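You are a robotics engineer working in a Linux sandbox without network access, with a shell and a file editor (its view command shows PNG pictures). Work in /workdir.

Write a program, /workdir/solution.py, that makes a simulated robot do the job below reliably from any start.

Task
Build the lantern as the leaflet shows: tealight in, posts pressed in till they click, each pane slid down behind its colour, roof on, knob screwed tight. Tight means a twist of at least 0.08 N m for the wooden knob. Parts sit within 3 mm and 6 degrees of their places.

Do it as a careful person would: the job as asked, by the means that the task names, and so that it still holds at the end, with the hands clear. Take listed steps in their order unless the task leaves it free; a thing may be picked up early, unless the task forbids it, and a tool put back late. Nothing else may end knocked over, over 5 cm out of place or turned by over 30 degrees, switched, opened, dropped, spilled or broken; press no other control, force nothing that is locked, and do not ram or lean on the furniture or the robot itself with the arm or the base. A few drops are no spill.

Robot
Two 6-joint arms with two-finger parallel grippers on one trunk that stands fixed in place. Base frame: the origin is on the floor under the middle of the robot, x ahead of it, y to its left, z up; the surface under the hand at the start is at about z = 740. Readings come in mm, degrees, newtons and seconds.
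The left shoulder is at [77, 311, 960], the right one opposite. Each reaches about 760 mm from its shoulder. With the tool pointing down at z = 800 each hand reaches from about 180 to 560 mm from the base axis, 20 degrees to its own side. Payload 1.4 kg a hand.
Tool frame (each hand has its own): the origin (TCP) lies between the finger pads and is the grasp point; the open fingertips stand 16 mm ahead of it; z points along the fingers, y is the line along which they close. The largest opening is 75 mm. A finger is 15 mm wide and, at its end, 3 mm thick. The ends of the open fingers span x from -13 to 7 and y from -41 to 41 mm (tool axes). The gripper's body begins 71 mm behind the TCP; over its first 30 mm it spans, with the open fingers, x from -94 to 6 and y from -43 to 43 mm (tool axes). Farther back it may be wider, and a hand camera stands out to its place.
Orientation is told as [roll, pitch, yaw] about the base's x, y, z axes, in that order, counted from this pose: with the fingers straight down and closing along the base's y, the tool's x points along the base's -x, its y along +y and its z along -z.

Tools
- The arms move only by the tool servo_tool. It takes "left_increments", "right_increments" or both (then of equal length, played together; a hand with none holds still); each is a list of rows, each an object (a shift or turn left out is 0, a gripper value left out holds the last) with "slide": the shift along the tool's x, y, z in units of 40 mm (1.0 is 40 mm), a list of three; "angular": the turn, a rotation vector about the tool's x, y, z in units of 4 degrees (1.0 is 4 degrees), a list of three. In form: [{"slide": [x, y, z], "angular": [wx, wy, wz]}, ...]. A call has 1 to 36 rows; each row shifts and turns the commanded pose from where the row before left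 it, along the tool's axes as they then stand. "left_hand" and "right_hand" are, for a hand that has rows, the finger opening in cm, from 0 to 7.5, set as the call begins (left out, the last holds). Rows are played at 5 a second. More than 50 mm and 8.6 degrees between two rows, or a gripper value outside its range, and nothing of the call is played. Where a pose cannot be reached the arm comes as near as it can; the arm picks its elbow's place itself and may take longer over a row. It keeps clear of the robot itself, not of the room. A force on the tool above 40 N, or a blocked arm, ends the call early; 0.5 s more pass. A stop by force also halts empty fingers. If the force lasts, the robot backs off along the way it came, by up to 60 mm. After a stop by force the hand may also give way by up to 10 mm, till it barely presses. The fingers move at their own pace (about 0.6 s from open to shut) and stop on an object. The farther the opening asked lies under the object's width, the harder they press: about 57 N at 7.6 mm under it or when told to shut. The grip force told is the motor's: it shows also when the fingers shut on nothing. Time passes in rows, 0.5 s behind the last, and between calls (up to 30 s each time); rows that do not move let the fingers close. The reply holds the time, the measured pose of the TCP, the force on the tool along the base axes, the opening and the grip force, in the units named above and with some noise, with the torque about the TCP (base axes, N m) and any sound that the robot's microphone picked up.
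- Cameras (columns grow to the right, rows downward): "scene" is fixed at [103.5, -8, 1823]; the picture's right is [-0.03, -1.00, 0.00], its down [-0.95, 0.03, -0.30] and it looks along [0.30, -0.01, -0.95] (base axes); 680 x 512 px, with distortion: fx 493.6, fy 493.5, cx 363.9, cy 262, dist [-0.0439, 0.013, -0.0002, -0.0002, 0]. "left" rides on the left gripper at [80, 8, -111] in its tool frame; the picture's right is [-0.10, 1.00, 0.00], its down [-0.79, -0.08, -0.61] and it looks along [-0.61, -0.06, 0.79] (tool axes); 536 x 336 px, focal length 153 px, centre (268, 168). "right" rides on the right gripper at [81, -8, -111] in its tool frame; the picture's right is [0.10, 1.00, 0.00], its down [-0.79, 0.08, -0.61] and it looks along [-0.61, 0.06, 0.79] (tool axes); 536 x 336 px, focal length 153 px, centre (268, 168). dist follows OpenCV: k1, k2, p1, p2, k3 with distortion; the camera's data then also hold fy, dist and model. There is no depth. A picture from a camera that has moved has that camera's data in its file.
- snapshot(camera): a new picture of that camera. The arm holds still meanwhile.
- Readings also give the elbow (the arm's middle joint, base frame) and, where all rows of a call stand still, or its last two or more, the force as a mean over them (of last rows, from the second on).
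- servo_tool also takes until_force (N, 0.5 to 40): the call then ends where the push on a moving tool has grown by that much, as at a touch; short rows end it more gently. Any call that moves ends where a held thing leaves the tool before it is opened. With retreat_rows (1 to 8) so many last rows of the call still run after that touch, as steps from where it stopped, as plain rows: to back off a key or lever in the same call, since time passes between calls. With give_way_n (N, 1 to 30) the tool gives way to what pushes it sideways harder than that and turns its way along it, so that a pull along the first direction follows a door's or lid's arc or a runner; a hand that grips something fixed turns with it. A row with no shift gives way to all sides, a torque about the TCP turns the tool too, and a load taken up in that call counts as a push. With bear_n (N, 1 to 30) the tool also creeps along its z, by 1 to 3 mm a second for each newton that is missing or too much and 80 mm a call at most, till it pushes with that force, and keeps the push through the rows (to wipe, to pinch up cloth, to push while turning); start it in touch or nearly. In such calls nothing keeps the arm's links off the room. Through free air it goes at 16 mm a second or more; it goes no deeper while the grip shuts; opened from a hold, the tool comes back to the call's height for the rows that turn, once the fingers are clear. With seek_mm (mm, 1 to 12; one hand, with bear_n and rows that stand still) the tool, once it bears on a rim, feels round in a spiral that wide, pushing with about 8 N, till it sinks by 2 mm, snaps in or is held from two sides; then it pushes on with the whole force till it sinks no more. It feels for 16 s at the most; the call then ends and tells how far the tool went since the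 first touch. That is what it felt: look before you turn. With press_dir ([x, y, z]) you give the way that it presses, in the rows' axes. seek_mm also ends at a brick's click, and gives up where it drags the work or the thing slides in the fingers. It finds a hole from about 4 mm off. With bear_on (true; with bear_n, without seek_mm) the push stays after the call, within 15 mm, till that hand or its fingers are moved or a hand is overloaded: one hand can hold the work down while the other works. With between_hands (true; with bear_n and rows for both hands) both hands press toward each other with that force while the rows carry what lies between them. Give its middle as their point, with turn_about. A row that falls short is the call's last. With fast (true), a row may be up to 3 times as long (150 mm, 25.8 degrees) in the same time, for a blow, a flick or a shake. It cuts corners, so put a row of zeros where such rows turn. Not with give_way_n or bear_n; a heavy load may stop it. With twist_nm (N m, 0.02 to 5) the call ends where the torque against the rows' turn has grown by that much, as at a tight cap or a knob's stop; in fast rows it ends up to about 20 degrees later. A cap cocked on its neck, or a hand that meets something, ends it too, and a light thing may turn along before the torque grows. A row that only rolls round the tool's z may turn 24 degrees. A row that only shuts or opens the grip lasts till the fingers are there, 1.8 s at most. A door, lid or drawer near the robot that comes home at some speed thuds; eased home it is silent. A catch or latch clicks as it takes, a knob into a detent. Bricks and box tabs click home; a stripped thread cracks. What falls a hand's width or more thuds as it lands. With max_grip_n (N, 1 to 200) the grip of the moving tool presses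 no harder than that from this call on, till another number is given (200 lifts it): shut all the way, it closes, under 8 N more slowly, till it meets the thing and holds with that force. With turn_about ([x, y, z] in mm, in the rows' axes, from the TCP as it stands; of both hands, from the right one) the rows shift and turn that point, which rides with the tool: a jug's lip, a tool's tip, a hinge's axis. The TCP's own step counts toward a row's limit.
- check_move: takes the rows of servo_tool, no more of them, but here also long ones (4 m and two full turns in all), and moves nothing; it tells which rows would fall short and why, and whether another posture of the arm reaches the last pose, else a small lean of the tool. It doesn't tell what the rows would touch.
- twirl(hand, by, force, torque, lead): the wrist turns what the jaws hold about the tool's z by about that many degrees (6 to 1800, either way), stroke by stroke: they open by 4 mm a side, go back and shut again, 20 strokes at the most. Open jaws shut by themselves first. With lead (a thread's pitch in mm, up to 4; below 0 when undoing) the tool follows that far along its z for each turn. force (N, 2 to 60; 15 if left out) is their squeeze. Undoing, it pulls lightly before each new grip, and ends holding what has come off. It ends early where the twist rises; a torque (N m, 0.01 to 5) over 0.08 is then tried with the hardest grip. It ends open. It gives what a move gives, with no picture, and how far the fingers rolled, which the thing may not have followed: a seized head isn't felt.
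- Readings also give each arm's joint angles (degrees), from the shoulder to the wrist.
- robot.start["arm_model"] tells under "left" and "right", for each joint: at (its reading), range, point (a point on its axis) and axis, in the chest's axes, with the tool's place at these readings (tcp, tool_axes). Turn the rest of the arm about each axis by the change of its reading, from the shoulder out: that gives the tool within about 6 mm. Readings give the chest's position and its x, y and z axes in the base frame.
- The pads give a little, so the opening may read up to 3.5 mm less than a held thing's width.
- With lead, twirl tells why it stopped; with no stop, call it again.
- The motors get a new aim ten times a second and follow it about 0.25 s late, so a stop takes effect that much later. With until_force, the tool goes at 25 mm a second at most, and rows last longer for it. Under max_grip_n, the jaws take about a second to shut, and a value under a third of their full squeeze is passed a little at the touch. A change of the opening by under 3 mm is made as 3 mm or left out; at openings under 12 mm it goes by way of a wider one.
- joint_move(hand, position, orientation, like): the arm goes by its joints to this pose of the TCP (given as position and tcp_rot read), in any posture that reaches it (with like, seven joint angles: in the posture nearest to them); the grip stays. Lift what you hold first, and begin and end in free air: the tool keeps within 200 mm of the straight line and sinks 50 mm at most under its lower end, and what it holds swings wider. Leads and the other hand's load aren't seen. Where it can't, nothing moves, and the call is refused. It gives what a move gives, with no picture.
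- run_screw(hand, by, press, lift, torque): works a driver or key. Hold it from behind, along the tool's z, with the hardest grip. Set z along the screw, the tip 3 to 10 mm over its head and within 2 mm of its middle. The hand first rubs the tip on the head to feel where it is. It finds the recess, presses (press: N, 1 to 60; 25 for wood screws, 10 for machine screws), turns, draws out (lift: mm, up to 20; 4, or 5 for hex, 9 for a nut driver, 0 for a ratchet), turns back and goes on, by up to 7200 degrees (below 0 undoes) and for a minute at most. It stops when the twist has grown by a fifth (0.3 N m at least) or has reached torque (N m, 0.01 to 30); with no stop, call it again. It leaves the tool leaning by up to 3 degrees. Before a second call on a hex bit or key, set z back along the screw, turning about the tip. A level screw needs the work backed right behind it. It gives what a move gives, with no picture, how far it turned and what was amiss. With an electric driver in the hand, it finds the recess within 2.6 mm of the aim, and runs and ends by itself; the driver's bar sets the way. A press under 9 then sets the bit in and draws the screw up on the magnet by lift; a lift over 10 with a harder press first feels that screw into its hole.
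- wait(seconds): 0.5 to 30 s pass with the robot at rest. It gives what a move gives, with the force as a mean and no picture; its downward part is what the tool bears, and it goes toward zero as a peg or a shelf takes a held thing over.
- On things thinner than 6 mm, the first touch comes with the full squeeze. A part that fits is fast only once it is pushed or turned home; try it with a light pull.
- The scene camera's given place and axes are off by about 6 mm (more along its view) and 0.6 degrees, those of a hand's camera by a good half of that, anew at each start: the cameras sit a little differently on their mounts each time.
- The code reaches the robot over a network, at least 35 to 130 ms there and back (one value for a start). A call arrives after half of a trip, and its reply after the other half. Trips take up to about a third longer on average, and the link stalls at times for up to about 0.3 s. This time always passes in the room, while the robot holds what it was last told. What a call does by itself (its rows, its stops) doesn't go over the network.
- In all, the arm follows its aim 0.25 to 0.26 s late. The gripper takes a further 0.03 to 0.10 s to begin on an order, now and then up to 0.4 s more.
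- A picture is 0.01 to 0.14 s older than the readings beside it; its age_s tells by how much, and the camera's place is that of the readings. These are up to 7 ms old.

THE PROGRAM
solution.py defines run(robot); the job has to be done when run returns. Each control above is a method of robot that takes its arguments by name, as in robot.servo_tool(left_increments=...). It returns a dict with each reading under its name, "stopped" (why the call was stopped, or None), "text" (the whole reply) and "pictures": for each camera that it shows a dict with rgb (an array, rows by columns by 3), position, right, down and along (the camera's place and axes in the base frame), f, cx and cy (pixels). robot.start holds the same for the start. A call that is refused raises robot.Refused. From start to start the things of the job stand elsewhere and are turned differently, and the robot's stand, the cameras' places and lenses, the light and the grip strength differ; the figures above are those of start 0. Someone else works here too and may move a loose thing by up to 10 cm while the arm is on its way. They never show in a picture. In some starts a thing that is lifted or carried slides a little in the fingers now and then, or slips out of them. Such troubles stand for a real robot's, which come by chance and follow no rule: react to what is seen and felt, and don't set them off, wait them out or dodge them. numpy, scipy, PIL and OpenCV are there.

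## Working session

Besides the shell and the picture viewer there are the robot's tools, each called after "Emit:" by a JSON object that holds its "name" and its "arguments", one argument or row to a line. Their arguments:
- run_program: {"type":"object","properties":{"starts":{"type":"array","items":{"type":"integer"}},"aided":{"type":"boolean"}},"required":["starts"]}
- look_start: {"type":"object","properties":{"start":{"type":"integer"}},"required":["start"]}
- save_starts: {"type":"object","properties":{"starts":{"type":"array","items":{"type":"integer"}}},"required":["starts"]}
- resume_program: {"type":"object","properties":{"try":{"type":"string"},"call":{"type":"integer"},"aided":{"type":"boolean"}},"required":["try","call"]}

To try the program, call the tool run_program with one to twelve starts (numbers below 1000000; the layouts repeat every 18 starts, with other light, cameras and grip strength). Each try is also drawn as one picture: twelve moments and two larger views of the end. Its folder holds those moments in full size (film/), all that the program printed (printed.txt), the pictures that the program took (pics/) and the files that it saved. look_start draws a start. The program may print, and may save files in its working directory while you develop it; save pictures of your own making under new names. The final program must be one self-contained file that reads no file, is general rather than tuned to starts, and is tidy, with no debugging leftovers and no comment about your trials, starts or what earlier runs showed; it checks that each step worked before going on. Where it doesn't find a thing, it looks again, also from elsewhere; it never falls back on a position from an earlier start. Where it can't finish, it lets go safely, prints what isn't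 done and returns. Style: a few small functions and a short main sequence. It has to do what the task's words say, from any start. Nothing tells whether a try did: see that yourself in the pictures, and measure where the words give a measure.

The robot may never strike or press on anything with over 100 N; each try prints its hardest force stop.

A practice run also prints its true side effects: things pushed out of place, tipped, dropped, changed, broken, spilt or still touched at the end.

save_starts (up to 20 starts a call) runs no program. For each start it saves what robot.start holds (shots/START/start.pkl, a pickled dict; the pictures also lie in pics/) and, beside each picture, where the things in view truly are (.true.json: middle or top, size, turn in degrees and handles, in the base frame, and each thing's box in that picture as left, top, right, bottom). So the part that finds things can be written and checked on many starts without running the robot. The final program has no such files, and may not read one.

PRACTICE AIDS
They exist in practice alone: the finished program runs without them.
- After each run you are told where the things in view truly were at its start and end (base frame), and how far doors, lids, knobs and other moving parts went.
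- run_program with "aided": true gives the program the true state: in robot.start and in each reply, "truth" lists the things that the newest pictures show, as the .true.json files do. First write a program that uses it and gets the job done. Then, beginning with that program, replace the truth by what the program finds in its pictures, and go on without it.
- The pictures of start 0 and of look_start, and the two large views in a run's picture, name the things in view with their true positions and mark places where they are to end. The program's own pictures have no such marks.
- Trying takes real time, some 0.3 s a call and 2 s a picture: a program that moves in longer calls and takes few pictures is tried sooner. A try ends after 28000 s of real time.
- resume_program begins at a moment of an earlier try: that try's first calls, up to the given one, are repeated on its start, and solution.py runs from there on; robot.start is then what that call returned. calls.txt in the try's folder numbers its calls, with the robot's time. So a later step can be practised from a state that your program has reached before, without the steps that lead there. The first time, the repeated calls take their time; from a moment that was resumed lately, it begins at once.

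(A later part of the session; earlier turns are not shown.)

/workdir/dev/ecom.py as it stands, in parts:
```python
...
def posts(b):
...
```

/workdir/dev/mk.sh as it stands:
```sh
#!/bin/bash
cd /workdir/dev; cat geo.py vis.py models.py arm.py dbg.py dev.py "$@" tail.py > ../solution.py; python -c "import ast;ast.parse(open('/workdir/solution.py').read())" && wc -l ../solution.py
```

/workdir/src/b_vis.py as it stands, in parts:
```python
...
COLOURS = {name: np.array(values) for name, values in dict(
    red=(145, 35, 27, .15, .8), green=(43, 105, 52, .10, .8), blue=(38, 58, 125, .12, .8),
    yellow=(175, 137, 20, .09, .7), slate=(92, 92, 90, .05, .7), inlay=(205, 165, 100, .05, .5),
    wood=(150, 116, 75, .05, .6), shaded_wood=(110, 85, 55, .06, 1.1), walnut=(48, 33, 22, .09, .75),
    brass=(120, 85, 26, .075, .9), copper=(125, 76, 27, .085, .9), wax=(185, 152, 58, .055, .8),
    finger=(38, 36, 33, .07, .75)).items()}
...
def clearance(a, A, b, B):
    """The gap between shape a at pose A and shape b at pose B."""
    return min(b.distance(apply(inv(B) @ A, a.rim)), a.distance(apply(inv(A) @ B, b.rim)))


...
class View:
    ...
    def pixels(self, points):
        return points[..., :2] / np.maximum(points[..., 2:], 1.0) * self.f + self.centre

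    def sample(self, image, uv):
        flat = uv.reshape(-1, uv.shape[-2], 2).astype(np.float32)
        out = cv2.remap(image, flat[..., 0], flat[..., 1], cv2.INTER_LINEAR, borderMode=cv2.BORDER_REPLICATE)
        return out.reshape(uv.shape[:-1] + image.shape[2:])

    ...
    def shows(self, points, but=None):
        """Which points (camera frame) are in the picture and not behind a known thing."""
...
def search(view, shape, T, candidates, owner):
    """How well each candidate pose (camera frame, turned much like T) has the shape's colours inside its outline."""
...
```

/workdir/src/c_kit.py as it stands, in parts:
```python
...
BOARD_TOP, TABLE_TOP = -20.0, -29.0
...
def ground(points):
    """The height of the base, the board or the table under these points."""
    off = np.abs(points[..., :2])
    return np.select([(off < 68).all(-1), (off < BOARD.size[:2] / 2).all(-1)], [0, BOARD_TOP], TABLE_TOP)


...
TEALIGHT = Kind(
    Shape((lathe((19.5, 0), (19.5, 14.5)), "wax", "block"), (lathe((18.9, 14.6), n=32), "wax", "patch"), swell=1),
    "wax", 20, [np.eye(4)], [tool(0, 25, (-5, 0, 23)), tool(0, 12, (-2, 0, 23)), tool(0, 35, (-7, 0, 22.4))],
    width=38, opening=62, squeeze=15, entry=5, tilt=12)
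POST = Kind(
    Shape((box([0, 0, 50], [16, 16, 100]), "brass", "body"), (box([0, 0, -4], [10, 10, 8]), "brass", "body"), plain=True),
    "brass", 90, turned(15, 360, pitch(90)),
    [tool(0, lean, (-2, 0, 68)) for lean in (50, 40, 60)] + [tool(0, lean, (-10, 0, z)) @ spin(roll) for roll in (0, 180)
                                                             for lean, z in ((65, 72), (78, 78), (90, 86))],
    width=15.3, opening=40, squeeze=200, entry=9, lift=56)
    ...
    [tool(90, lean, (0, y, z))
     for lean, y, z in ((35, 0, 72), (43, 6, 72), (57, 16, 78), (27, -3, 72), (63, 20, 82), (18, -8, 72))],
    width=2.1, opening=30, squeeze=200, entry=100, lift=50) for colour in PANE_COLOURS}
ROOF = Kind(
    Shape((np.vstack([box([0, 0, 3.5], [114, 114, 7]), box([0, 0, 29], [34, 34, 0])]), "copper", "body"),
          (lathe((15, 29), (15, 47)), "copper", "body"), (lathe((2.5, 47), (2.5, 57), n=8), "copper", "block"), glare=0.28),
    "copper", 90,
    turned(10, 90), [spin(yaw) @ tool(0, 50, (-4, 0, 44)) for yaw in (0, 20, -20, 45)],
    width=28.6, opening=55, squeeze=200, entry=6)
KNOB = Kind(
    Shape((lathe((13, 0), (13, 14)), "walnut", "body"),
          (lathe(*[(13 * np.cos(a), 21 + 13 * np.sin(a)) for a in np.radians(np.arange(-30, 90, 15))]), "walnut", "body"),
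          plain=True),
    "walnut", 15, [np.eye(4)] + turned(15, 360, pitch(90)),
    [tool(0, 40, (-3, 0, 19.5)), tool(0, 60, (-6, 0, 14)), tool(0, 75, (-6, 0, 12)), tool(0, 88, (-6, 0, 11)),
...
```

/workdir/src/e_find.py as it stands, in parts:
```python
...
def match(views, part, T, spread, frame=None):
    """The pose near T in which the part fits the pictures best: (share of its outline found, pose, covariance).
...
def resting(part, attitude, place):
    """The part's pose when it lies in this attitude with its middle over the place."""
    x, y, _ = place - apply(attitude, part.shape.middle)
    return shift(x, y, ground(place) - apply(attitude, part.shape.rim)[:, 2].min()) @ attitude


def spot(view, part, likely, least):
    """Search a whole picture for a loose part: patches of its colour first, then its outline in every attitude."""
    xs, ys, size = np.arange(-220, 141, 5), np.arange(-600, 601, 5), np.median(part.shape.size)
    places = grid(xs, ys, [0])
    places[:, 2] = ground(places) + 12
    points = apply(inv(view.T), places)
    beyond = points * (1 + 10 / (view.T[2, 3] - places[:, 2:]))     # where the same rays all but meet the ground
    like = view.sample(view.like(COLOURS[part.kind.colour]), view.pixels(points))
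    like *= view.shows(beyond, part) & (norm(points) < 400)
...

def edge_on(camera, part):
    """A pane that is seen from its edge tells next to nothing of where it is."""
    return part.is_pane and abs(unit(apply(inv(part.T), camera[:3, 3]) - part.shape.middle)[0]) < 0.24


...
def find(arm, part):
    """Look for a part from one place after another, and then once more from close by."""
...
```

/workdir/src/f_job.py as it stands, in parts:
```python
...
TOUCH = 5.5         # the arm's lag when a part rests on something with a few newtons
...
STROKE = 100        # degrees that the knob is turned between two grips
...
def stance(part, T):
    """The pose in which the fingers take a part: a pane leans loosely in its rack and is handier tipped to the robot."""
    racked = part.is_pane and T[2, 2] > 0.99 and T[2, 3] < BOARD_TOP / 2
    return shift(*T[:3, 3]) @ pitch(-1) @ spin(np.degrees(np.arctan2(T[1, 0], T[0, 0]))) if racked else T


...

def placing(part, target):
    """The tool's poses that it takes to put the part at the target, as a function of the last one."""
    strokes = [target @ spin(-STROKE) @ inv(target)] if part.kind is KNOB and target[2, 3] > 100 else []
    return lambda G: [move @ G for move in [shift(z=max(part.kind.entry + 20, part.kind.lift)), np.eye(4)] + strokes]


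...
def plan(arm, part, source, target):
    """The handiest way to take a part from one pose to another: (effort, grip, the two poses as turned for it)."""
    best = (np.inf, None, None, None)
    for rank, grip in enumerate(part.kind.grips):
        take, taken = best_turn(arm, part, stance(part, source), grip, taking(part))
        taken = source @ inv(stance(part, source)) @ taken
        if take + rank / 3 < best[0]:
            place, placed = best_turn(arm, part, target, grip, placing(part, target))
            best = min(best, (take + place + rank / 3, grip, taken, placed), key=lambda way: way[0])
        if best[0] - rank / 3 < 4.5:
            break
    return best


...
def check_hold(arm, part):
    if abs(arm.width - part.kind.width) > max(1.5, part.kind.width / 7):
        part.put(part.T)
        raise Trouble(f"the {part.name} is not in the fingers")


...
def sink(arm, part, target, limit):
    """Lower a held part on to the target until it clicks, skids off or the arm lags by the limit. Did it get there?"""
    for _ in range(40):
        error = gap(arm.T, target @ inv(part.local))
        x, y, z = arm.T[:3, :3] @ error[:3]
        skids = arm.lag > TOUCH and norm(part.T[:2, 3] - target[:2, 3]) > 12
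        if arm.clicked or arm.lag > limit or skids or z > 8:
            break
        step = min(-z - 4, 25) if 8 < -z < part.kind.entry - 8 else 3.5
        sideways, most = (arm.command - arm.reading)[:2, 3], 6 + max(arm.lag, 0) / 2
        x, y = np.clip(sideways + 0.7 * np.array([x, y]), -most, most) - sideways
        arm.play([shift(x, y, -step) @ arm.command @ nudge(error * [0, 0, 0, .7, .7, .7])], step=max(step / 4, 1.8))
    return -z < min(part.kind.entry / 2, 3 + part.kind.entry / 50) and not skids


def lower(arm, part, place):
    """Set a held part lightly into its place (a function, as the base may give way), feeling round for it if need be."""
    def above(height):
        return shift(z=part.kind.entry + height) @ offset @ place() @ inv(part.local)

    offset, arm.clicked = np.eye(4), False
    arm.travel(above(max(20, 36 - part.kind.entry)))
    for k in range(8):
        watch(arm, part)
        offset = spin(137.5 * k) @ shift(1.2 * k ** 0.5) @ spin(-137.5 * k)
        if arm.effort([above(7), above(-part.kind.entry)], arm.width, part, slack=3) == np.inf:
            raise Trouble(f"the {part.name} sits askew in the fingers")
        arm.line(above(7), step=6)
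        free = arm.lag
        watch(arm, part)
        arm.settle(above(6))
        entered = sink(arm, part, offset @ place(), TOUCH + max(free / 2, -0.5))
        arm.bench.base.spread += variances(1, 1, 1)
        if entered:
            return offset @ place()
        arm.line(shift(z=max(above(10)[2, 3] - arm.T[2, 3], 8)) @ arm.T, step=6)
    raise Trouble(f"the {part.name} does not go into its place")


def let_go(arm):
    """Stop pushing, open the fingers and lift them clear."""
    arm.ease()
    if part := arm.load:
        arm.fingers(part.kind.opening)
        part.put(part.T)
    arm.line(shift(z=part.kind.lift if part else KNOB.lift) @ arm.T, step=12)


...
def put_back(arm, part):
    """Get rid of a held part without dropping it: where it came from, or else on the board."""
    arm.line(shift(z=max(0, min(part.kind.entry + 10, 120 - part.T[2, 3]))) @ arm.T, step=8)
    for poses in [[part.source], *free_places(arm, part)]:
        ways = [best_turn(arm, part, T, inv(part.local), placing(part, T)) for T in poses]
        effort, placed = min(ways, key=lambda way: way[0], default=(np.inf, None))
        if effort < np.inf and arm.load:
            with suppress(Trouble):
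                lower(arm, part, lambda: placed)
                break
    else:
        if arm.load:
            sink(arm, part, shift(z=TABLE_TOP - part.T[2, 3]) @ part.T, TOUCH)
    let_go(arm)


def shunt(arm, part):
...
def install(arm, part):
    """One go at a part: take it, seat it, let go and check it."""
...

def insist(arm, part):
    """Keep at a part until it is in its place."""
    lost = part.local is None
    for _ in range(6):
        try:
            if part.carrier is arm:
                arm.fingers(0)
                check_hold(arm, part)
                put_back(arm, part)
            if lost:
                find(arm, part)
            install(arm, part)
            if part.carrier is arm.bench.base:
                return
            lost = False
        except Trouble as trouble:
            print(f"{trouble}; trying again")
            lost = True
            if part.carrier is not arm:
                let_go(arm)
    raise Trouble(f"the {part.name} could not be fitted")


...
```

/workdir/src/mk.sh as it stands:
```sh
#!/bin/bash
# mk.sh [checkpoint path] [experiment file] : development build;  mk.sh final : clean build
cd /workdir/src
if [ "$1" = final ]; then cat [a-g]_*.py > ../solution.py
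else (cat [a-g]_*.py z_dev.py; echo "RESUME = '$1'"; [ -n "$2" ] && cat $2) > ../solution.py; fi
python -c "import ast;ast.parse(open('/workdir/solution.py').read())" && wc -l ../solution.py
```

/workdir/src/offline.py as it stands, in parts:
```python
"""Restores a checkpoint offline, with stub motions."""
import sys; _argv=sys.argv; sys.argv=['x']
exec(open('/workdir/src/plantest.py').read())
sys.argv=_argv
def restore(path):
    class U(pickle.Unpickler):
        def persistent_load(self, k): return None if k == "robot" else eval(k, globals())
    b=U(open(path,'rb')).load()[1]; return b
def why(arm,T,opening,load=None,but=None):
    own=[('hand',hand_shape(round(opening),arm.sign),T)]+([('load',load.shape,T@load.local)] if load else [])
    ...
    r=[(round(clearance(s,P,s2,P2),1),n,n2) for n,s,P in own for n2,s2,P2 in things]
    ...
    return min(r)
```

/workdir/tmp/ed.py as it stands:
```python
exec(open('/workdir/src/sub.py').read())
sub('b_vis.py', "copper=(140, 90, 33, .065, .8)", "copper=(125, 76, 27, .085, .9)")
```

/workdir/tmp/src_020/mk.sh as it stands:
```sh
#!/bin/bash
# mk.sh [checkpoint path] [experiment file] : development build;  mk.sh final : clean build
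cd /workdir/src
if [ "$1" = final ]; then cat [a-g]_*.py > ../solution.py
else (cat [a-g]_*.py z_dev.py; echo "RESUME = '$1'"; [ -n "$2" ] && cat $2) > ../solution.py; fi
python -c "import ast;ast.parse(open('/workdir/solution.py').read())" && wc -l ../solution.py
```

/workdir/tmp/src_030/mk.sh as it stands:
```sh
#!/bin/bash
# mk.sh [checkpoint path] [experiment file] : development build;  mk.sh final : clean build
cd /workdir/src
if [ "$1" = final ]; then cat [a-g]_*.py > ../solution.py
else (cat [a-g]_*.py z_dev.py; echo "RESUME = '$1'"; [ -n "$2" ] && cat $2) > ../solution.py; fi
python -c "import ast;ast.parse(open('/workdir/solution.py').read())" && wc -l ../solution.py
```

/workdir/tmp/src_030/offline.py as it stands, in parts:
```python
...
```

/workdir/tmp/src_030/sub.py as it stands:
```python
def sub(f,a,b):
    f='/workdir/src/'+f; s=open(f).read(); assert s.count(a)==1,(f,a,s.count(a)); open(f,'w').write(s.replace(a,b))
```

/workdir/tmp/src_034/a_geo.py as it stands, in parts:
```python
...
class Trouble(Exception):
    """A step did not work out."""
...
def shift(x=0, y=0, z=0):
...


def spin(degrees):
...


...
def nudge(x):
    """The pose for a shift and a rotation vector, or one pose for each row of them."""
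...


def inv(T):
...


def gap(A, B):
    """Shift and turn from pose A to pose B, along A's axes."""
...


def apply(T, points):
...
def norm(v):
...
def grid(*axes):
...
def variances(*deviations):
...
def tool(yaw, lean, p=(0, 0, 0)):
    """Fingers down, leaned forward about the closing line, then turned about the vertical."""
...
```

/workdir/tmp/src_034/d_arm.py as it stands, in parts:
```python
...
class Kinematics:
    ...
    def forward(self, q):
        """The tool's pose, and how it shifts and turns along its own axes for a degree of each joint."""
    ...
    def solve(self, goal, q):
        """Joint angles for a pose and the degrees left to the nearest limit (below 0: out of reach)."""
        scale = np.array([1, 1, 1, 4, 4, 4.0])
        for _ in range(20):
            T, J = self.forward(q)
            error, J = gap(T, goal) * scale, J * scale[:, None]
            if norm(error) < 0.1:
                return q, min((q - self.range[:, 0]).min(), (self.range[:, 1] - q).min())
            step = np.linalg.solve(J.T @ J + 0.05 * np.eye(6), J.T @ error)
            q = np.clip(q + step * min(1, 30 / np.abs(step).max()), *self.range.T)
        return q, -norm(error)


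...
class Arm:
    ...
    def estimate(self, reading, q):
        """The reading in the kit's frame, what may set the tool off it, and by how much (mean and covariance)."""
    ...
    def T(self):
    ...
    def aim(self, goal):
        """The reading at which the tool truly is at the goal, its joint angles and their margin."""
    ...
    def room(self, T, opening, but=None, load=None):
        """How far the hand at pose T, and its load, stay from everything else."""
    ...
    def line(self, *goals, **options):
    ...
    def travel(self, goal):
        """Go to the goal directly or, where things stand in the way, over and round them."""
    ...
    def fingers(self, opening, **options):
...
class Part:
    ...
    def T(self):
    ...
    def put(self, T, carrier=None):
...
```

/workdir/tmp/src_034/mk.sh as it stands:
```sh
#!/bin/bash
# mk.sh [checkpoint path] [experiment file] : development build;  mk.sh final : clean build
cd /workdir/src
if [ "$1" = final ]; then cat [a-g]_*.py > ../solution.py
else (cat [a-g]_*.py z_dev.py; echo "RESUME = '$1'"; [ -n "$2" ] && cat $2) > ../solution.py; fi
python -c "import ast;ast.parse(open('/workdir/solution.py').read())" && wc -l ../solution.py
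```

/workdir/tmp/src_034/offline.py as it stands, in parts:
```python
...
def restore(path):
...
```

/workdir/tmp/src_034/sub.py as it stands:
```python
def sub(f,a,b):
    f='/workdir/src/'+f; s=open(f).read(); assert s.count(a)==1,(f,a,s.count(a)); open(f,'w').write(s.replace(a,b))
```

```bash
cd /workdir; cat > tmp/why2.py <<'E'
exec(open('/workdir/src/offline.py').read())
import re
for d in ('036_start46','036_start55','034_start29','036_start45','036_start43'):
    d='/workdir/runs/%s/'%d
    n=[l for l in open(d+'printed.txt') if re.search('===== .* pane',l)][0].split()[0][1:]
    b=restore(d+'cp_%s.pkl'%n); arm=b.right
    print(d[-8:], b.frame[:3,3].round())
    for lean,y,z in ((35,0,72),(43,6,72),(50,11,75),(57,15,79),(63,15,84)):
      g=tool(90,lean,(0,y,z)); r=[]
      for p in b.parts[5:9]:
        best=None
        for turn in (0,180):
            G=b.base.T@p.home@spin(turn)@g
            m=min(arm.aim(shift(z=108)@G)[2],arm.aim(G)[2])
            if best is None or m>best[0]: best=(m,G)
        m,G=best; _,q,_=arm.aim(shift(z=108)@G); j=np.minimum(q-arm.kin.range[:,0],arm.kin.range[:,1]-q).argmin()
        S=max((stance(p,p.T)@spin(t)@g for t in (0,180)),key=lambda S:arm.aim(S)[2])
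        r.append('%s %3d,%3d j%d r%4.1f/%4.1f take %3d r%4.1f'%(p.name[0],arm.aim(shift(z=108)@G)[2],arm.aim(G)[2],j,arm.room(G,30,p),arm.room(G,2,p),min(arm.aim(shift(z=50)@S)[2],arm.aim(S)[2]),arm.room(S,30,p)))
      print('  ',lean,' | '.join(r))
E
python tmp/why2.py
```

```text
start46/ [484.   5. 769.]
   35 y -104, 22 j2 r 9.0/ 7.0 take  43 r 4.4 | g  20, 44 j2 r 9.0/ 7.0 take  17 r30.6 | r  32, 54 j3 r 9.0/ 7.0 take  23 r30.6 | b  44, 66 j3 r 9.0/ 7.0 take  27 r 4.4
   43 y -28, 33 j2 r 6.0/ 4.4 take  42 r-10.9 | g  37, 54 j2 r 9.1/ 4.4 take  16 r30.4 | r  42, 53 j3 r 6.0/ 4.4 take  19 r30.4 | b  56, 62 j3 r 9.1/ 4.4 take  31 r-10.9
   50 y  17, 40 j2 r-6.6/-6.6 take  40 r-6.5 | g  47, 52 j2 r 8.3/ 4.3 take  13 r33.7 | r  47, 47 j4 r-6.7/-6.7 take  15 r33.7 | b  58, 58 j4 r 8.3/ 4.3 take  33 r-6.5
   57 y  30, 39 j2 r-7.6/-7.6 take  33 r-6.2 | g  48, 48 j4 r 6.7/ 3.4 take   9 r35.0 | r  42, 42 j4 r-7.9/-7.9 take  10 r35.0 | b  54, 54 j4 r 6.7/ 3.4 take  33 r-6.2
   63 y  34, 34 j4 r-5.4/-5.4 take  27 r-6.7 | g  44, 44 j4 r 6.1/ 2.2 take   2 r35.0 | r  37, 37 j4 r-8.6/-8.6 take   3 r35.0 | b  51, 51 j4 r 6.1/ 2.2 take  27 r-6.7
start55/ [497.   9. 769.]
   35 y -182,-72 j2 r 9.0/ 7.0 take  40 r 4.4 | g  14, 40 j2 r 9.0/ 7.0 take  12 r30.6 | r  27, 49 j3 r 9.0/ 7.0 take  24 r30.6 | b  40, 62 j3 r 9.0/ 7.0 take  22 r 4.4
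   43 y -159, 26 j2 r 5.9/ 4.4 take  42 r-10.9 | g  33, 51 j2 r 9.1/ 4.4 take  11 r30.4 | r  37, 54 j3 r 5.9/ 4.4 take  20 r30.4 | b  53, 62 j3 r 9.1/ 4.4 take  26 r-10.9
   50 y -132, 34 j2 r-6.6/-6.6 take  41 r-6.5 | g  44, 53 j2 r 8.3/ 4.3 take -68 r33.7 | r  46, 48 j3 r-6.6/-6.6 take  17 r33.7 | b  58, 58 j4 r 8.3/ 4.3 take  29 r-6.5
   57 y  23, 39 j2 r-7.6/-7.6 take  34 r-6.2 | g  48, 48 j4 r 6.7/ 3.4 take -83 r35.0 | r  42, 42 j4 r-7.9/-7.9 take  11 r35.0 | b  54, 54 j4 r 6.7/ 3.4 take  31 r-6.2
   63 y  33, 34 j2 r-5.1/-5.1 take  27 r-6.7 | g  44, 44 j4 r 6.1/ 2.2 take -89 r-1.4 | r  37, 37 j4 r-7.9/-7.9 take   5 r35.0 | b  51, 51 j4 r 6.1/ 2.2 take  27 r-6.7
start29/ [514.  -6. 769.]
   35 y -182, 10 j2 r 9.0/ 7.0 take  40 r 4.4 | g   5, 38 j2 r 9.0/ 7.0 take  11 r30.6 | r  27, 50 j3 r 9.0/ 7.0 take  23 r30.6 | b  39, 61 j3 r 9.0/ 7.0 take  21 r 4.4
   43 y -163, 25 j2 r 6.0/ 4.4 take  41 r-10.9 | g  30, 49 j2 r 9.1/ 4.4 take  10 r30.4 | r  38, 54 j3 r 6.1/ 4.4 take  19 r30.4 | b  53, 61 j3 r 9.1/ 4.4 take  25 r-10.9
   50 y -66, 34 j2 r-6.6/-6.6 take  40 r-6.5 | g  41, 52 j2 r 8.3/ 4.3 take   7 r33.7 | r  47, 48 j3 r-6.7/-6.7 take  15 r33.7 | b  57, 57 j4 r 8.3/ 4.3 take  28 r-6.5
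   57 y  22, 39 j2 r-7.6/-7.6 take  33 r-6.2 | g  47, 47 j4 r 6.7/ 3.4 take   3 r35.0 | r  42, 42 j4 r-8.0/-8.0 take  10 r35.0 | b  53, 53 j4 r 6.7/ 3.4 take  31 r-6.2
   63 y  33, 34 j2 r-5.5/-5.5 take  27 r-6.7 | g  44, 44 j4 r 6.1/ 2.2 take -60 r35.0 | r  37, 37 j4 r-9.2/-9.2 take   3 r35.0 | b  50, 50 j4 r 6.1/ 2.2 take  27 r-6.7
start45/ [439. -32. 769.]
   35 y  22, 45 j3 r 9.0/ 7.0 take  38 r 4.4 | g  40, 62 j3 r 9.0/ 7.0 take  17 r30.6 | r  37, 59 j3 r 9.0/ 7.0 take  15 r30.6 | b  50, 64 j3 r 9.0/ 7.0 take  30 r 4.4
   43 y  31, 50 j3 r 6.0/ 4.4 take  35 r-10.9 | g  52, 58 j3 r 9.1/ 4.4 take  14 r30.4 | r  45, 51 j3 r 6.1/ 4.4 take  10 r30.4 | b  61, 57 j3 r 9.1/ 4.4 take  31 r-10.9
   50 y  39, 43 j3 r-6.6/-6.6 take  32 r-6.5 | g  53, 53 j4 r 8.3/ 4.3 take   9 r33.7 | r  45, 45 j4 r-6.7/-6.7 take   5 r-1.7 | b  59, 52 j4 r 8.3/ 4.3 take  31 r-6.5
   57 y  37, 37 j4 r-7.6/-7.6 take  29 r-6.2 | g  48, 48 j4 r 6.7/ 3.4 take   3 r35.0 | r  39, 39 j4 r-8.0/-8.0 take  -4 r-1.4 | b  55, 47 j4 r 6.7/ 3.4 take  30 r-6.2
   63 y  31, 31 j4 r-5.3/-5.3 take  24 r-6.7 | g  44, 44 j4 r 6.1/ 2.2 take -21 r35.0 | r  34, 34 j4 r-9.3/-9.3 take -37 r-1.4 | b  52, 42 j4 r 6.1/ 2.2 take  25 r-6.7
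start43/ [495. -41. 769.]
   35 y -68, 28 j2 r 9.0/ 7.0 take  34 r 4.4 | g  34, 57 j3 r 9.0/ 7.0 take   8 r 4.9 | r  27, 49 j3 r 9.0/ 7.0 take  18 r30.6 | b  46, 68 j3 r 9.0/ 7.0 take  16 r 4.4
   43 y   1, 36 j2 r 6.0/ 4.4 take  34 r-10.9 | g  48, 62 j3 r 9.1/ 4.4 take   5 r-1.3 | r  35, 49 j3 r 6.1/ 4.4 take  13 r30.4 | b  58, 67 j3 r 9.1/ 4.4 take  18 r-10.9
   50 y  19, 41 j2 r-6.6/-6.6 take  32 r-6.5 | g  58, 58 j4 r 8.3/ 4.3 take   1 r-1.7 | r  42, 43 j3 r-6.7/-6.7 take   8 r33.7 | b  64, 64 j4 r 8.3/ 4.3 take  18 r-6.5
   57 y  29, 34 j2 r-7.6/-7.6 take  29 r-6.2 | g  54, 54 j4 r 6.7/ 3.4 take -27 r-1.4 | r  36, 36 j4 r-7.9/-7.9 take   2 r-1.4 | b  61, 58 j4 r 6.7/ 3.4 take  17 r-6.2
   63 y  29, 29 j4 r-5.4/-5.4 take  24 r-6.7 | g  50, 50 j4 r 6.1/ 2.2 take -91 r-1.4 | r  31, 31 j4 r-9.2/-9.2 take -18 r-1.4 | b  58, 54 j4 r 6.1/ 2.2 take  14 r-6.7
```

```bash
cd /workdir; cat > tmp/ik.py <<'E'
exec(open('/workdir/src/offline.py').read())
b=restore('/workdir/runs/036_start55/cp_287.pkl'); arm=b.right; p=b.parts[5]
for lean,y,z in ((43,6,72),(50,11,75),(57,16,78)):
  g=tool(90,lean,(0,y,z)); G=b.base.T@p.home@g
  print(lean,[int(arm.aim(shift(z=h)@G)[2]) for h in range(0,141,10)])
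  q=arm.aim(G)[1]; r=[]
  for h in range(0,141,10):
      R=b.frame@shift(z=h)@G; R=R@inv(nudge(arm.estimate(R,q)[2])); q,m=arm.kin.solve(R,q); r.append(int(m))
  print('  ',r,q)
goal=b.frame@shift(z=120)@G; q=arm.kin.at.copy(); scale=np.array([1,1,1,4,4,4.])
for _ in range(14):
    T,J=arm.kin.forward(q); e,J=gap(T,goal)*scale,J*scale[:,None]
    step=np.linalg.solve(J.T@J+.05*np.eye(6),J.T@e); print(q,int(norm(e)))
    q=np.clip(q+step*min(1,30/np.abs(step).max()),*arm.kin.range.T)
E
python tmp/ik.py
```

```text
43 [26, 24, 22, 20, 17, -78, -100, -123, -148, -154, -158, -161, -168, -178, -187]
   [26, 24, 23, 20, 18, 15, 11, 5, -12, -40, -67, -94, -123, -140, -149] [ 27.2  70.8  20.   88.   54.3 -54.9]
50 [34, 33, 32, 30, 28, 26, 24, 21, -67, -90, -114, -141, -157, -164, -170]
   [35, 33, 32, 30, 29, 27, 24, 22, 18, 15, 10, 3, -24, -54, -83] [ 25.9  66.4  20.   79.4  48.  -53.1]
57 [39, 39, 39, 38, 37, 35, 34, 32, 30, 27, 25, 22, -79, -104, -129]
   [39, 39, 39, 39, 37, 36, 34, 32, 30, 28, 25, 22, 18, 14, 8] [ 24.8  57.5  28.8  62.8  41.8 -50.4]
[-31.4   5.5  91.1  83.   90.5 -31.1] 707
[ -1.4  -3.  101.5  77.2  67.8 -32.8] 472
[ 28.6  14.6  92.2  50.4  48.1 -33.3] 223
[ 23.   43.9  62.2  48.   39.3 -56. ] 56
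[ 23.7  57.4  34.2  63.   36.8 -59.7] 15
[ 23.6  65.9  20.   71.8  36.8 -59.7] 26
[ 23.7  69.8  20.   75.3  36.9 -59.2] 76
[ 23.7  69.4  20.   76.2  36.9 -59.5] 76
[ 23.7  69.7  20.   76.4  36.9 -59.5] 79
[ 23.7  69.6  20.   76.5  36.9 -59.5] 79
[ 23.7  69.6  20.   76.5  36.9 -59.5] 79
[ 23.7  69.6  20.   76.5  36.9 -59.5] 79
[ 23.7  69.6  20.   76.5  36.9 -59.5] 79
[ 23.7  69.6  20.   76.5  36.9 -59.5] 79
```

```bash
cd /workdir/src; cp -r . ../tmp/src_036; python - <<'E'
exec(open('/workdir/src/sub.py').read())
sub('d_arm.py','''            step = np.linalg.solve(J.T @ J + 0.05 * np.eye(6), J.T @ error)
            q = np.clip(q + step * min(1, 30 / np.abs(step).max()), *self.range.T)
''','''            for _ in range(2):      # the second time without the joints that stand at their limits
                step = np.linalg.solve(J.T @ J + 0.05 * np.eye(6), J.T @ error)
                J = J * (np.clip(q + step, *self.range.T) != q)
            q = np.clip(q + step * 30 / max(30, np.abs(step).max()), *self.range.T)
''')
E
cd ..; python tmp/ik.py | head -12; python tmp/why2.py | head -18
```

```text
43 [26, 24, 22, 20, 17, 14, 10, 4, -1, -3, -6, -8, -60, -60, -60]
   [26, 24, 23, 20, 18, 15, 11, 5, 0, -3, -5, -8, -10, -13, -16] [ 27.2  60.3  20.   74.4  54.3 -53.8]
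50 [34, 33, 32, 30, 28, 26, 24, 21, 18, 14, 9, 2, -2, -4, -7]
   [35, 33, 32, 30, 29, 27, 24, 22, 18, 15, 10, 3, -1, -4, -7] [ 25.9  60.9  20.   71.5  48.  -52.6]
57 [39, 39, 39, 38, 37, 35, 34, 32, 30, 27, 25, 21, 18, 13, 7]
   [39, 39, 39, 39, 37, 36, 34, 32, 30, 28, 25, 22, 18, 14, 8] [ 24.8  57.5  28.8  62.8  41.8 -50.4]
[-31.4   5.5  91.1  83.   90.5 -31.1] 707
[ -1.4  -3.  101.5  77.2  67.8 -32.8] 472
[ 28.6  14.6  92.2  50.4  48.1 -33.3] 223
[ 23.   43.9  62.2  48.   39.3 -56. ] 56
[ 23.7  57.4  34.2  63.   36.8 -59.7] 15
[ 23.6  65.9  20.   71.8  36.8 -59.7] 26
start46/ [484.   5. 769.]
   35 y -13, 22 j2 r 9.0/ 7.0 take  43 r 4.4 | g  20, 44 j2 r 9.0/ 7.0 take  17 r30.6 | r  32, 54 j3 r 9.0/ 7.0 take  23 r30.6 | b  44, 66 j3 r 9.0/ 7.0 take  27 r 4.4
   43 y  -2, 33 j2 r 6.0/ 4.4 take  42 r-10.9 | g  37, 54 j2 r 9.1/ 4.4 take  16 r30.4 | r  42, 53 j3 r 6.0/ 4.4 take  19 r30.4 | b  56, 62 j3 r 9.1/ 4.4 take  31 r-10.9
   50 y  17, 40 j2 r-6.6/-6.6 take  40 r-6.5 | g  47, 52 j2 r 8.3/ 4.3 take  13 r33.7 | r  47, 47 j4 r-6.7/-6.7 take  15 r33.7 | b  58, 58 j4 r 8.3/ 4.3 take  33 r-6.5
   57 y  30, 39 j2 r-7.6/-7.6 take  33 r-6.2 | g  48, 48 j4 r 6.7/ 3.4 take   9 r35.0 | r  42, 42 j4 r-7.9/-7.9 take  10 r35.0 | b  54, 54 j4 r 6.7/ 3.4 take  33 r-6.2
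   63 y  34, 34 j4 r-5.4/-5.4 take  27 r-6.7 | g  44, 44 j4 r 6.1/ 2.2 take   2 r35.0 | r  37, 37 j4 r-8.6/-8.6 take   3 r35.0 | b  51, 51 j4 r 6.1/ 2.2 take  27 r-6.7
start55/ [497.   9. 769.]
   35 y -53, 12 j2 r 9.0/ 7.0 take  40 r 4.4 | g  14, 40 j2 r 9.0/ 7.0 take  12 r30.6 | r  27, 49 j3 r 9.0/ 7.0 take  24 r30.6 | b  40, 62 j3 r 9.0/ 7.0 take  22 r 4.4
   43 y  -7, 26 j2 r 5.9/ 4.4 take  42 r-10.9 | g  33, 51 j2 r 9.1/ 4.4 take  11 r30.4 | r  37, 54 j3 r 5.9/ 4.4 take  20 r30.4 | b  53, 62 j3 r 9.1/ 4.4 take  26 r-10.9
   50 y   5, 34 j2 r-6.6/-6.6 take  41 r-6.5 | g  44, 53 j2 r 8.3/ 4.3 take   9 r33.7 | r  46, 48 j3 r-6.6/-6.6 take  17 r33.7 | b  58, 58 j4 r 8.3/ 4.3 take  29 r-6.5
   57 y  23, 39 j2 r-7.6/-7.6 take  34 r-6.2 | g  48, 48 j4 r 6.7/ 3.4 take   4 r35.0 | r  42, 42 j4 r-7.9/-7.9 take  11 r35.0 | b  54, 54 j4 r 6.7/ 3.4 take  31 r-6.2
   63 y  33, 34 j2 r-5.1/-5.1 take  27 r-6.7 | g  44, 44 j4 r 6.1/ 2.2 take  -1 r35.0 | r  37, 37 j4 r-7.9/-7.9 take   5 r35.0 | b  51, 51 j4 r 6.1/ 2.2 take  27 r-6.7
start29/ [514.  -6. 769.]
   35 y -19,  9 j2 r 9.0/ 7.0 take  40 r 4.4 | g   5, 38 j2 r 9.0/ 7.0 take  11 r30.6 | r  27, 50 j3 r 9.0/ 7.0 take  23 r30.6 | b  39, 61 j3 r 9.0/ 7.0 take  21 r 4.4
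   43 y  -8, 25 j2 r 6.0/ 4.4 take  41 r-10.9 | g  30, 49 j2 r 9.1/ 4.4 take  10 r30.4 | r  38, 54 j3 r 6.1/ 4.4 take  19 r30.4 | b  53, 61 j3 r 9.1/ 4.4 take  25 r-10.9
   50 y   2, 34 j2 r-6.6/-6.6 take  40 r-6.5 | g  41, 52 j2 r 8.3/ 4.3 take   7 r33.7 | r  47, 48 j3 r-6.7/-6.7 take  15 r33.7 | b  57, 57 j4 r 8.3/ 4.3 take  28 r-6.5
   57 y  22, 39 j2 r-7.6/-7.6 take  33 r-6.2 | g  47, 47 j4 r 6.7/ 3.4 take   3 r35.0 | r  42, 42 j4 r-8.0/-8.0 take  10 r35.0 | b  53, 53 j4 r 6.7/ 3.4 take  31 r-6.2
   63 y  33, 34 j2 r-5.5/-5.5 take  27 r-6.7 | g  44, 44 j4 r 6.1/ 2.2 take  -2 r35.0 | r  37, 37 j4 r-9.2/-9.2 take   3 r35.0 | b  50, 50 j4 r 6.1/ 2.2 take  27 r-6.7
```

```bash
cd /workdir/src; python - <<'E'
exec(open('/workdir/src/sub.py').read())
sub('c_kit.py','(57, 16, 78), (27, -3, 72), (63, 20, 82)','(57, 15, 80), (27, -3, 72), (63, 15.5, 86)')
sub('f_job.py','''def placing(part, target):
    """The tool's poses that it takes to put the part at the target, as a function of the last one."""
    strokes = [target @ spin(-STROKE) @ inv(target)] if part.kind is KNOB and target[2, 3] > 100 else []
    return lambda G: [move @ G for move in [shift(z=max(part.kind.entry + 20, part.kind.lift)), np.eye(4)] + strokes]
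''','''def entry(part, target):
    """How high above the target the part first meets it: a pane's rack is much lower than the posts."""
    return part.kind.entry if target[2, 3] > BOARD_TOP / 2 else min(part.kind.entry, 17)


def placing(part, target):
    """The tool's poses that it takes to put the part at the target, as a function of the last one."""
    strokes = [target @ spin(-STROKE) @ inv(target)] if part.kind is KNOB and target[2, 3] > 100 else []
    return lambda G: [move @ G for move in [shift(z=max(entry(part, target) + 20, part.kind.lift)), np.eye(4)] + strokes]
''')
sub('f_job.py','if best[0] - rank / 3 < 4.5:','if best[0] - rank / 3 < (1.8 if part.is_pane else 4.5):')
sub('f_job.py','''Did it get there?"""
    for _ in range(40):''','''Did it get there?"""
    depth = entry(part, target)
    for _ in range(40):''')
sub('f_job.py','8 < -z < part.kind.entry - 8','8 < -z < depth - 8')
sub('f_job.py','min(part.kind.entry / 2, 3 + part.kind.entry / 50)','min(depth / 2, 3 + depth / 50)')
sub('f_job.py','''        return shift(z=part.kind.entry + height) @ offset @ place() @ inv(part.local)

    offset, arm.clicked = np.eye(4), False
    arm.travel(above(max(20, 36 - part.kind.entry)))''','''        return shift(z=depth + height) @ offset @ place() @ inv(part.local)

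    depth, offset, arm.clicked = entry(part, place()), np.eye(4), False
    arm.travel(above(max(20, 36 - depth)))''')
sub('f_job.py','above(-part.kind.entry)','above(-depth)')
sub('f_job.py','''    arm.line(shift(z=part.kind.lift if part else KNOB.lift) @ arm.T, step=12)
''','''    rise(arm, part.kind.lift if part else KNOB.lift, step=12)
''')
sub('f_job.py','''def let_go(arm):''','''def rise(arm, height, step):
    """Lift the hand straight up, by this much or as far as the arm reaches."""
    heights = [z for z in np.linspace(0, height, 9)[1:] if z > 0 and arm.aim(shift(z=z) @ arm.T)[2] > 0]
    if heights:
        arm.line(shift(z=heights[-1]) @ arm.T, step=step)


def let_go(arm):''')
sub('f_job.py','''    arm.line(shift(z=max(0, min(part.kind.entry + 10, 120 - part.T[2, 3]))) @ arm.T, step=8)
''','''    rise(arm, min(part.kind.entry + 10, 120 - part.T[2, 3]), step=8)
''')
sub('f_job.py','''        if arm.load:
            sink(arm, part, shift(z=TABLE_TOP - part.T[2, 3]) @ part.T, TOUCH)
''','''        if arm.load:
            with suppress(Trouble):
                arm.travel(shift(*[-55, 130 * arm.sign, 30] - apply(part.T, part.shape.middle)) @ shift(z=20) @ arm.T)
            sink(arm, part, shift(z=TABLE_TOP - part.T[2, 3]) @ part.T, TOUCH)
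''')
sub('f_job.py','''def insist(arm, part):
    """Keep at a part until it is in its place."""
    lost = part.local is None
    for _ in range(6):
        try:
            if part.carrier is arm:
                arm.fingers(0)
                check_hold(arm, part)
                put_back(arm, part)
            if lost:
                find(arm, part)
            install(arm, part)
            if part.carrier is arm.bench.base:
                return
            lost = False
        except Trouble as trouble:
            print(f"{trouble}; trying again")
            lost = True
            if part.carrier is not arm:
                let_go(arm)
    raise Trouble(f"the {part.name} could not be fitted")
''','''def recover(arm, part):
    """After a mishap: empty the hand and look for the part anew."""
    if arm.load:
        arm.fingers(0)
        with suppress(Trouble):
            check_hold(arm, part)
    if arm.load:
        put_back(arm, part)
    else:
        let_go(arm)
    for other in arm.bench.parts[-2:]:      # a post may have fallen against the roof or the knob, and looks much like them
        if part.kind is POST and other.local is None:
            with suppress(Trouble):
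                find(arm, other)
    find(arm, part)


def insist(arm, part):
    """Keep at a part until it is in its place."""
    troubled = False
    for _ in range(6):
        try:
            if troubled:
                recover(arm, part)
            elif part.kind in (TEALIGHT, ROOF, KNOB):
                find(arm, part)
            install(arm, part)
            if part.carrier is arm.bench.base:
                return
        except Trouble as trouble:
            print(f"{trouble}; trying again")
            troubled = True
    raise Trouble(f"the {part.name} could not be fitted")
''')
E
sed -n '/^def shunt/,/^def screw/p' f_job.py; cat ../tmp/respot.py; cat ../tmp/lying.py
```

```text
def shunt(arm, part):
    """No one grip takes the part home: lay it down on the board in a handier attitude."""
    home = arm.bench.base.T @ part.home
    for poses in free_places(arm, part):
        ways = [way for T in poses if (way := plan(arm, part, part.T, T))[0] < np.inf]
        efforts = [way[0] + plan(arm, part, way[3], home)[0] for way in ways]
        if min(efforts, default=np.inf) < np.inf:
            _, grip, taken, placed = ways[np.argmin(efforts)]
            part.put(taken)
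            pick(arm, part, grip)
            lower(arm, part, lambda: placed)
            let_go(arm)
            return find(arm, part)
    raise Trouble(f"no grip takes the {part.name} to its place")


def screw(arm, knob):
import sys,re,time; runs=sys.argv[1:]; sys.argv=['x']
exec(open('/workdir/src/lv.py').read())
m0=match; got=[]
def match(*a): r=m0(*a); got.append(r[0]); return r
S={}
for d in sorted(sum([glob.glob('/workdir/runs/%s*'%r) for r in runs],[])):
    L=pickle.load(open(d+'/log.pkl','rb'))
    for l in open(d+'/printed.txt'):
        m=re.search(r'spot (.*?) (\d+) (True|False) (\[.*?\]|None)',l)
        if m:
            name,i=m[1],int(m[2]); e=L[i]; v=logged(e); k=kind_of(name)
            if name!="roof": continue
            close=any(b[0]==name for b in v.blockers)
            v.blockers=[b for b in v.blockers if b[0]!=name]; got.clear()
            p=Part(name,k.shape,None,k); t=time.time(); r=spot(v,p,[],.4)
            tr=[t for t in e['truth'] if name.split()[0] in t['name']]
            b0=[np.array(t['centre'])-[57,-160,29] for t in L[8]['truth']+L[9]['truth']+L[10]['truth'] if t['name']=='blue glass pane'][0]
            err=norm(apply(p.T,k.shape.middle)+b0-tr[0]['centre']) if r and tr else 99
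            S.setdefault((name,'close' if close else 'far','good' if err<12 else 'bad'),[]).append('%.0f'%(100*max(got,default=0))+('' if err<12 else '(%s:%d)'%(d[-11:].replace('_start','/'),i)))
for k in sorted(S): print(k,' '.join(sorted(S[k])))
import sys; sys.argv=['x']
exec(open('/workdir/src/plantest.py').read())
b=setup(1); arm=b.left
for a in b.left,b.right: a.swing(a.aim(tool(10*a.sign,30,(-70,200*a.sign,190)))[1])
observe(b.right)
b.parts[0].put(b.parts[0].home,b.base)
p=b.parts[1]
for place in ((-60,100),(10,110),(-150,100),(-130,-20),(0,-95),(110,120),(130,0),(-60,340)):
    out=[]
    for att in p.kind.rests[::3]:
        T=resting(p,att,np.array([*place,0])); p.put(T)
        if min(clearance(p.shape,shift(z=1)@T,q.shape,q.T) for q in b.known() if q is not p)<-2: out.append('  -  '); continue
        e=plan(arm,p,T,p.home)[0]
        tk=min(best_turn(arm,p,T,g,taking(p))[0] for g in p.kind.grips)
        out.append('%4.1f/%4.1f'%(e,tk))
    print(place,out,flush=True)
```

```bash
cd /workdir/src; python - <<'E'
exec(open('/workdir/src/sub.py').read())
sub('f_job.py','''            let_go(arm)
            return find(arm, part)
''','''            return let_go(arm)
''')
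sub('f_job.py','''    troubled = False
    for _ in range(6):
        try:
            if troubled:
''','''    for attempt in range(7):
        try:
            if attempt:
''')
sub('f_job.py','''trying again")
            troubled = True
''','''trying again")
''')
sub('f_job.py','"""After a mishap: empty the hand and look for the part anew."""','"""Before another go: empty the hand and look for the part anew."""')
s=open('e_find.py').read()
a,b=s.index('def spot('),s.index('def edge_on(')
s=s[:a]+'''def guess(view, part):
    """Poses on the ground that suit a whole picture, best first: patches of the part's colour, tried in every attitude."""
    xs, ys, size = np.arange(-220, 141, 5), np.arange(-600, 601, 5), np.median(part.shape.size)
    places = grid(xs, ys, [0])
    places[:, 2] = ground(places) + 12
    points = apply(inv(view.T), places)
    beyond = points * (1 + 10 / (view.T[2, 3] - places[:, 2:]))     # where the same rays all but meet the ground
    like = view.sample(view.like(COLOURS[part.kind.colour]), view.pixels(points))
    like *= view.shows(beyond, part) & (norm(points) < 400)
    narrow, wide = (cv2.GaussianBlur(like.reshape(len(xs), -1), (0, 0), size / k).ravel() for k in (20, 6))
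    patches, guesses = narrow - wide, []
    offsets = nudge(grid(*[np.linspace(-1, 1, 13) * (10 + size / 6)] * 2, *[[0]] * 4))
    for _ in range(5):
        place = places[patches.argmax()]
        patches[norm(places - place) < size] = -1
        for attitude in part.kind.rests:
            tries = offsets @ resting(part, attitude, place)
            score = search(view, part.shape, inv(view.T) @ tries[len(tries) // 2], inv(view.T) @ tries, part)
            guesses.append((score.max(), tries[score.argmax()]))
    return [T for _, T in sorted(guesses, key=lambda pair: -pair[0])]


def spot(view, part, likely, least):
    """Search a picture for a loose part. Once it has been handled, it may also have come to lie on top of something."""
    others = [(shape, view.T @ P) for owner, shape, P in view.blockers if owner is not part]
    spread, handled = variances(4, 4, 2, part.kind.tilt, part.kind.tilt, 6), part.source is not None
    starts = [(T, spread) for T in likely]
    for T in guess(view, part):
        ray = view.T[:3, 3] - apply(T, part.shape.middle)
        ray /= ray[2]
        for P in [shift(*ray * z) @ T for z in ((0, 8, 16) if handled else (0,))]:
            if len(starts) < len(likely) + 6 and all(clearance(part.shape, shift(z=9) @ P, *other) > -2 for other in others):
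                starts.append((P, spread + handled * block_diag(np.outer(6 * ray, 6 * ray), variances(7, 7, 0))))
                break
    found, T, spread = max((match([view], part, *start) for start in starts), key=lambda m: m[0], default=(0, None, None))
    if found > least:
        part.put(T)
        part.spread = spread
    return found > least


'''+s[b:]
open('e_find.py','w').write(s)
E
cd ..; grep -n "=====\|!!\|again\|spot" runs/036_start52/printed.txt | cut -c1-220 | head -40; grep -i -A14 "truly at the end" runs/036_start52/*.txt | head -30; ls runs/036_start52
```

```text
20:[21 26s] ===== tealight 0
23:[23 28s]    spot tealight 10 True [  -8.  -472.1  -29.     0.6   -0.6   -0.1] [89.6 36.2]
28:[26 31s]    spot tealight 11 True [  -8.7 -471.7  -28.9    0.3    0.1   -0.4] [92.6 92.6  5.   1.9  0. ]
73:[59 68s] ===== post 1
109:[94 103s]    !!  ['heard: snap']
115:[101 111s] ===== post 2
156:[132 143s]    !!  ['heard: snap']
161:[138 148s] ===== post 3
174:[150 161s]    !! stopped in row 7 (left hand): the held thing left the tool; the commanded pose is now the measured one []
175:the left arm met something; trying again
177:the post is not in the fingers; trying again
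180:[155 167s]    spot post 45 True [-89.4 262.6 -12.2  -6.5  90.    6.3] [ 7.1 28.4 40.5 43.9 42.4 52.3 51.4 52.4]
183:[157 170s]    spot post 46 True [-91.4 262.  -12.2  -6.9  89.7   6.2] [51.1 34.8 39.  41.5 36.2 27.9 34.7]
185:no grip takes the post to its place; trying again
188:[161 177s]    spot post 47 True [-91.7 261.6 -12.3  -6.2  89.2   5.9] [50.6  0.  40.5 41.3 46.8 49.8 40.1 31.8]
191:[163 179s]    spot post 48 False [-91.7 261.6 -12.3  -6.2  89.2   5.9] [49.5 42.2 34.6 39.5 21.9 39.9 26.4]
194:[165 182s]    spot post 49 True [-88.3 262.5 -12.   -6.1  89.9   6.3] [47.9 17.1 45.1 50.9 41.  47.3 51.4 43. ]
197:[167 184s]    spot post 50 False [-88.3 262.5 -12.   -6.1  89.9   6.3] [44.7 41.1 37.8 37.4 38.1 36.5 41.5]
200:[169 186s]    spot post 51 True [-90.2 262.  -11.6  -7.   88.9   6.5] [47.2  9.  38.3 37.4 28.9 30.2 25.9 29.4]
203:[171 189s]    spot post 52 False [-90.2 262.  -11.6  -7.   88.9   6.5] [49.1 40.9 37.3 38.8 37.8 23.5 20.9]
206:[173 191s]    spot post 53 True [-90.3 256.4 -10.4  -7.3  89.2   6.6] [46.1  7.7 37.6 24.4 34.9 22.6 37.7 23. ]
209:[175 194s]    spot post 54 False [-90.3 256.4 -10.4  -7.3  89.2   6.6] [49.3 35.1 38.3 36.1 24.7 34.  40.3]
212:[177 196s]    spot post 55 True [ 68.4 251.7  -8.   -0.    0.1   3.8] [52.8 56.2 38.  38.7 49.2 50.9 25.1 25.9]
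215:[179 198s]    spot post 56 True [-75.4 170.1 -12.2  -6.1  89.8   6.5] [26.9 51.7 42.4 42.6 51.3 19.4 32.7]
224:[187 206s]    !! stopped in row 1 (left hand): the force on the tool passed its limit at 47 N (the readings are from after the stop); the commanded pose is now the measured one []
225:the left arm met something; trying again
228:[190 209s]    spot post 60 True [-78.1 165.9 -14.2  -5.4  88.2   7.6] [52.1 51.2 33.8 38.3 35.8 37.7 25.5 30.1]
231:[192 211s]    spot post 61 False [-78.1 165.9 -14.2  -5.4  88.2   7.6] [49.7 38.  34.6 23.  22.2 21.9 33.2]
234:[194 214s]    spot post 62 True [-78.6 165.9 -13.1  -6.8  88.2   6.2] [52.2 53.  35.2 41.9 41.9 37.5 51.8 25.7]
237:[196 216s]    spot post 63 False [-78.6 165.9 -13.1  -6.8  88.2   6.2] [46.8 36.  27.7 29.4 42.7 33.  30.8]
240:[198 219s]    spot post 64 True [-77.7 171.6 -12.3  -6.8  88.8   7.3] [47.7 50.3 34.5 31.1 36.8 24.7 25.  15. ]
243:[200 222s]    spot post 65 False [-77.7 171.6 -12.3  -6.8  88.8   7.3] [49.5 42.3 21.7 26.8 36.3 20.6 24.7]
246:[202 225s]    spot post 66 True [-79.1 170.7 -15.1  -5.4  89.7   8.3] [53.5 37.5 12.2 24.2  8.1 23.1 25.   9.3]
249:[204 228s]    spot post 67 True [-77.6 166.6 -15.4  -5.6  88.3   7.5] [55.5 38.6 33.6 26.5 37.1 29.4 27. ]
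258:the post is not where it was; trying again
261:[214 239s]    spot post 71 True [-77.7 165.8 -15.7  -6.   87.6   7.4] [54.3 55.4 41.  40.2 38.9 51.4 30.2 46.2]
264:[216 241s]    spot post 72 True [-77.2 167.1 -15.9  -5.4  88.1   7.3] [52.9 37.9 28.  32.5 21.4 25.4 27.5]
273:the post is not where it was; trying again
calls.pkl
calls.txt
cp_101.pkl
cp_138.pkl
cp_21.pkl
cp_59.pkl
film
film.png
log.pkl
pics
printed.txt
solution.py
```

```bash
cd /workdir/src; ./mk.sh /workdir/runs/036_start52/cp_138.pkl; sed -n 135,152p ../runs/036_start52/calls.txt | cut -c1-120
```

```text
1410 ../solution.py
135 146.9 s servo_tool
136 148.4 s servo_tool
137 148.5 s snapshot
138 148.6 s snapshot
139 150.5 s servo_tool
140 151.5 s servo_tool
141 151.5 s snapshot
142 152.7 s servo_tool
143 152.7 s snapshot
144 154.2 s servo_tool
145 154.3 s snapshot
146 155.2 s servo_tool
147 155.9 s servo_tool
148 156.7 s servo_tool
149 158.4 s servo_tool
150 160.8 s servo_tool
151 162.3 s servo_tool
152 163.1 s servo_tool
```

Emit:
{"name": "resume_program", "arguments": {
  "try": "036_start52",
  "call": 138,
  "aided": true
}}

```text
start 52: the program ran to its end; ended at 867 s after 482 calls; force stops 0; side effects: none; picture: runs/037_start52/film.png
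truly, at the start (base frame, mm): beeswax tealight middle [476.0, -462.0, 747.0], turned 174.0 degrees; red glass pane middle [442.0, -265.0, 798.0], turned -90.0 degrees; blue glass pane middle [542.0, -150.0, 798.0], turned -90.0 degrees; yellow glass pane middle [442.0, -155.0, 798.0], turned -90.0 degrees; green glass pane middle [542.0, -260.0, 798.0], turned -90.0 degrees; lantern roof middle [449.0, 230.0, 777.0], turned -82.0 degrees; grooved lantern post middle [553.0, 325.0, 807.0], turned -90.0 degrees; grooved lantern post middle [553.0, 265.0, 807.0], turned -90.0 degrees; grooved lantern post middle [553.0, 205.0, 807.0], turned -90.0 degrees; grooved lantern post middle [553.0, 145.0, 807.0], turned -90.0 degrees; wooden knob middle [505.0, 380.0, 766.0], turned -90.0 degrees; purple moon cloth middle [418.0, 605.0, 763.0], its own corners [[350.0, 643.0, 740.0], [337.0, 532.0, 741.0], [557.0, 514.0, 740.0], [476.0, 714.0, 740.0]], 38% lying open
truly, at the end (base frame, mm): red glass pane middle [443.0, 8.0, 818.0], turned -90.0 degrees; blue glass pane middle [487.0, -36.0, 818.0], turned 180.0 degrees; green glass pane middle [488.0, 52.0, 818.0], turned 180.0 degrees; lantern roof middle [487.0, 8.0, 891.0], turned -89.0 degrees; grooved lantern post middle [443.0, 52.0, 814.0], turned -90.0 degrees; grooved lantern post middle [443.0, -36.0, 814.0], turned -89.0 degrees; grooved lantern post middle [531.0, 52.0, 814.0], turned -90.0 degrees; grooved lantern post middle [531.0, -36.0, 814.0], turned 180.0 degrees; wooden knob middle [487.0, 8.0, 927.0], turned -72.0 degrees; slate lantern base middle [487.0, 8.0, 759.0], turned -90.0 degrees; lantern board middle [486.0, 9.0, 752.0], turned -90.0 degrees; lantern leaflet middle [716.0, 0.0,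 873.0], turned -88.0 degrees
gers l 40 -> 39.8 0.1
[614 859s]     look l 107 0.85 jump [ 0.2  0.1 -0.1 -0.  -0.   0. ] base [ 1.5 -0.5  0.3]
[617 862s]     look l 108 0.89 jump [ 0.6  0.4  0.4 -0.   0.   0. ] base [ 1.5 -0.5  0.3]
[618 862s]     look r 109 0.79 jump [-0.   0.1  0.1 -0.  -0.   0. ] base [ 1.4 -1.2 -0.2]
[618 862s]      at_home knob [108, 109] 0.74 () moved [ 0.9  0.6  0.7 -0.1 -0.   0. ] | est [  2.3  -0.6 158.5] true [  2.  -2. 158.] tilt 0
The lantern is built.
[618 862s]     swing lack 1.12 2 [ -3.2  25.7 187.9]
[619 863s]     swing l [ -2.5  26.7 226.9] yaw 6 lean 41 lag [ 0.7  1.1 -1. ]
[620 867s]     swing l [-71.3 190.3 199.2] yaw -64 lean 55 lag [-1.2  0.4 -0.6]
[620 867s] END cpu 36 wall 1577
```

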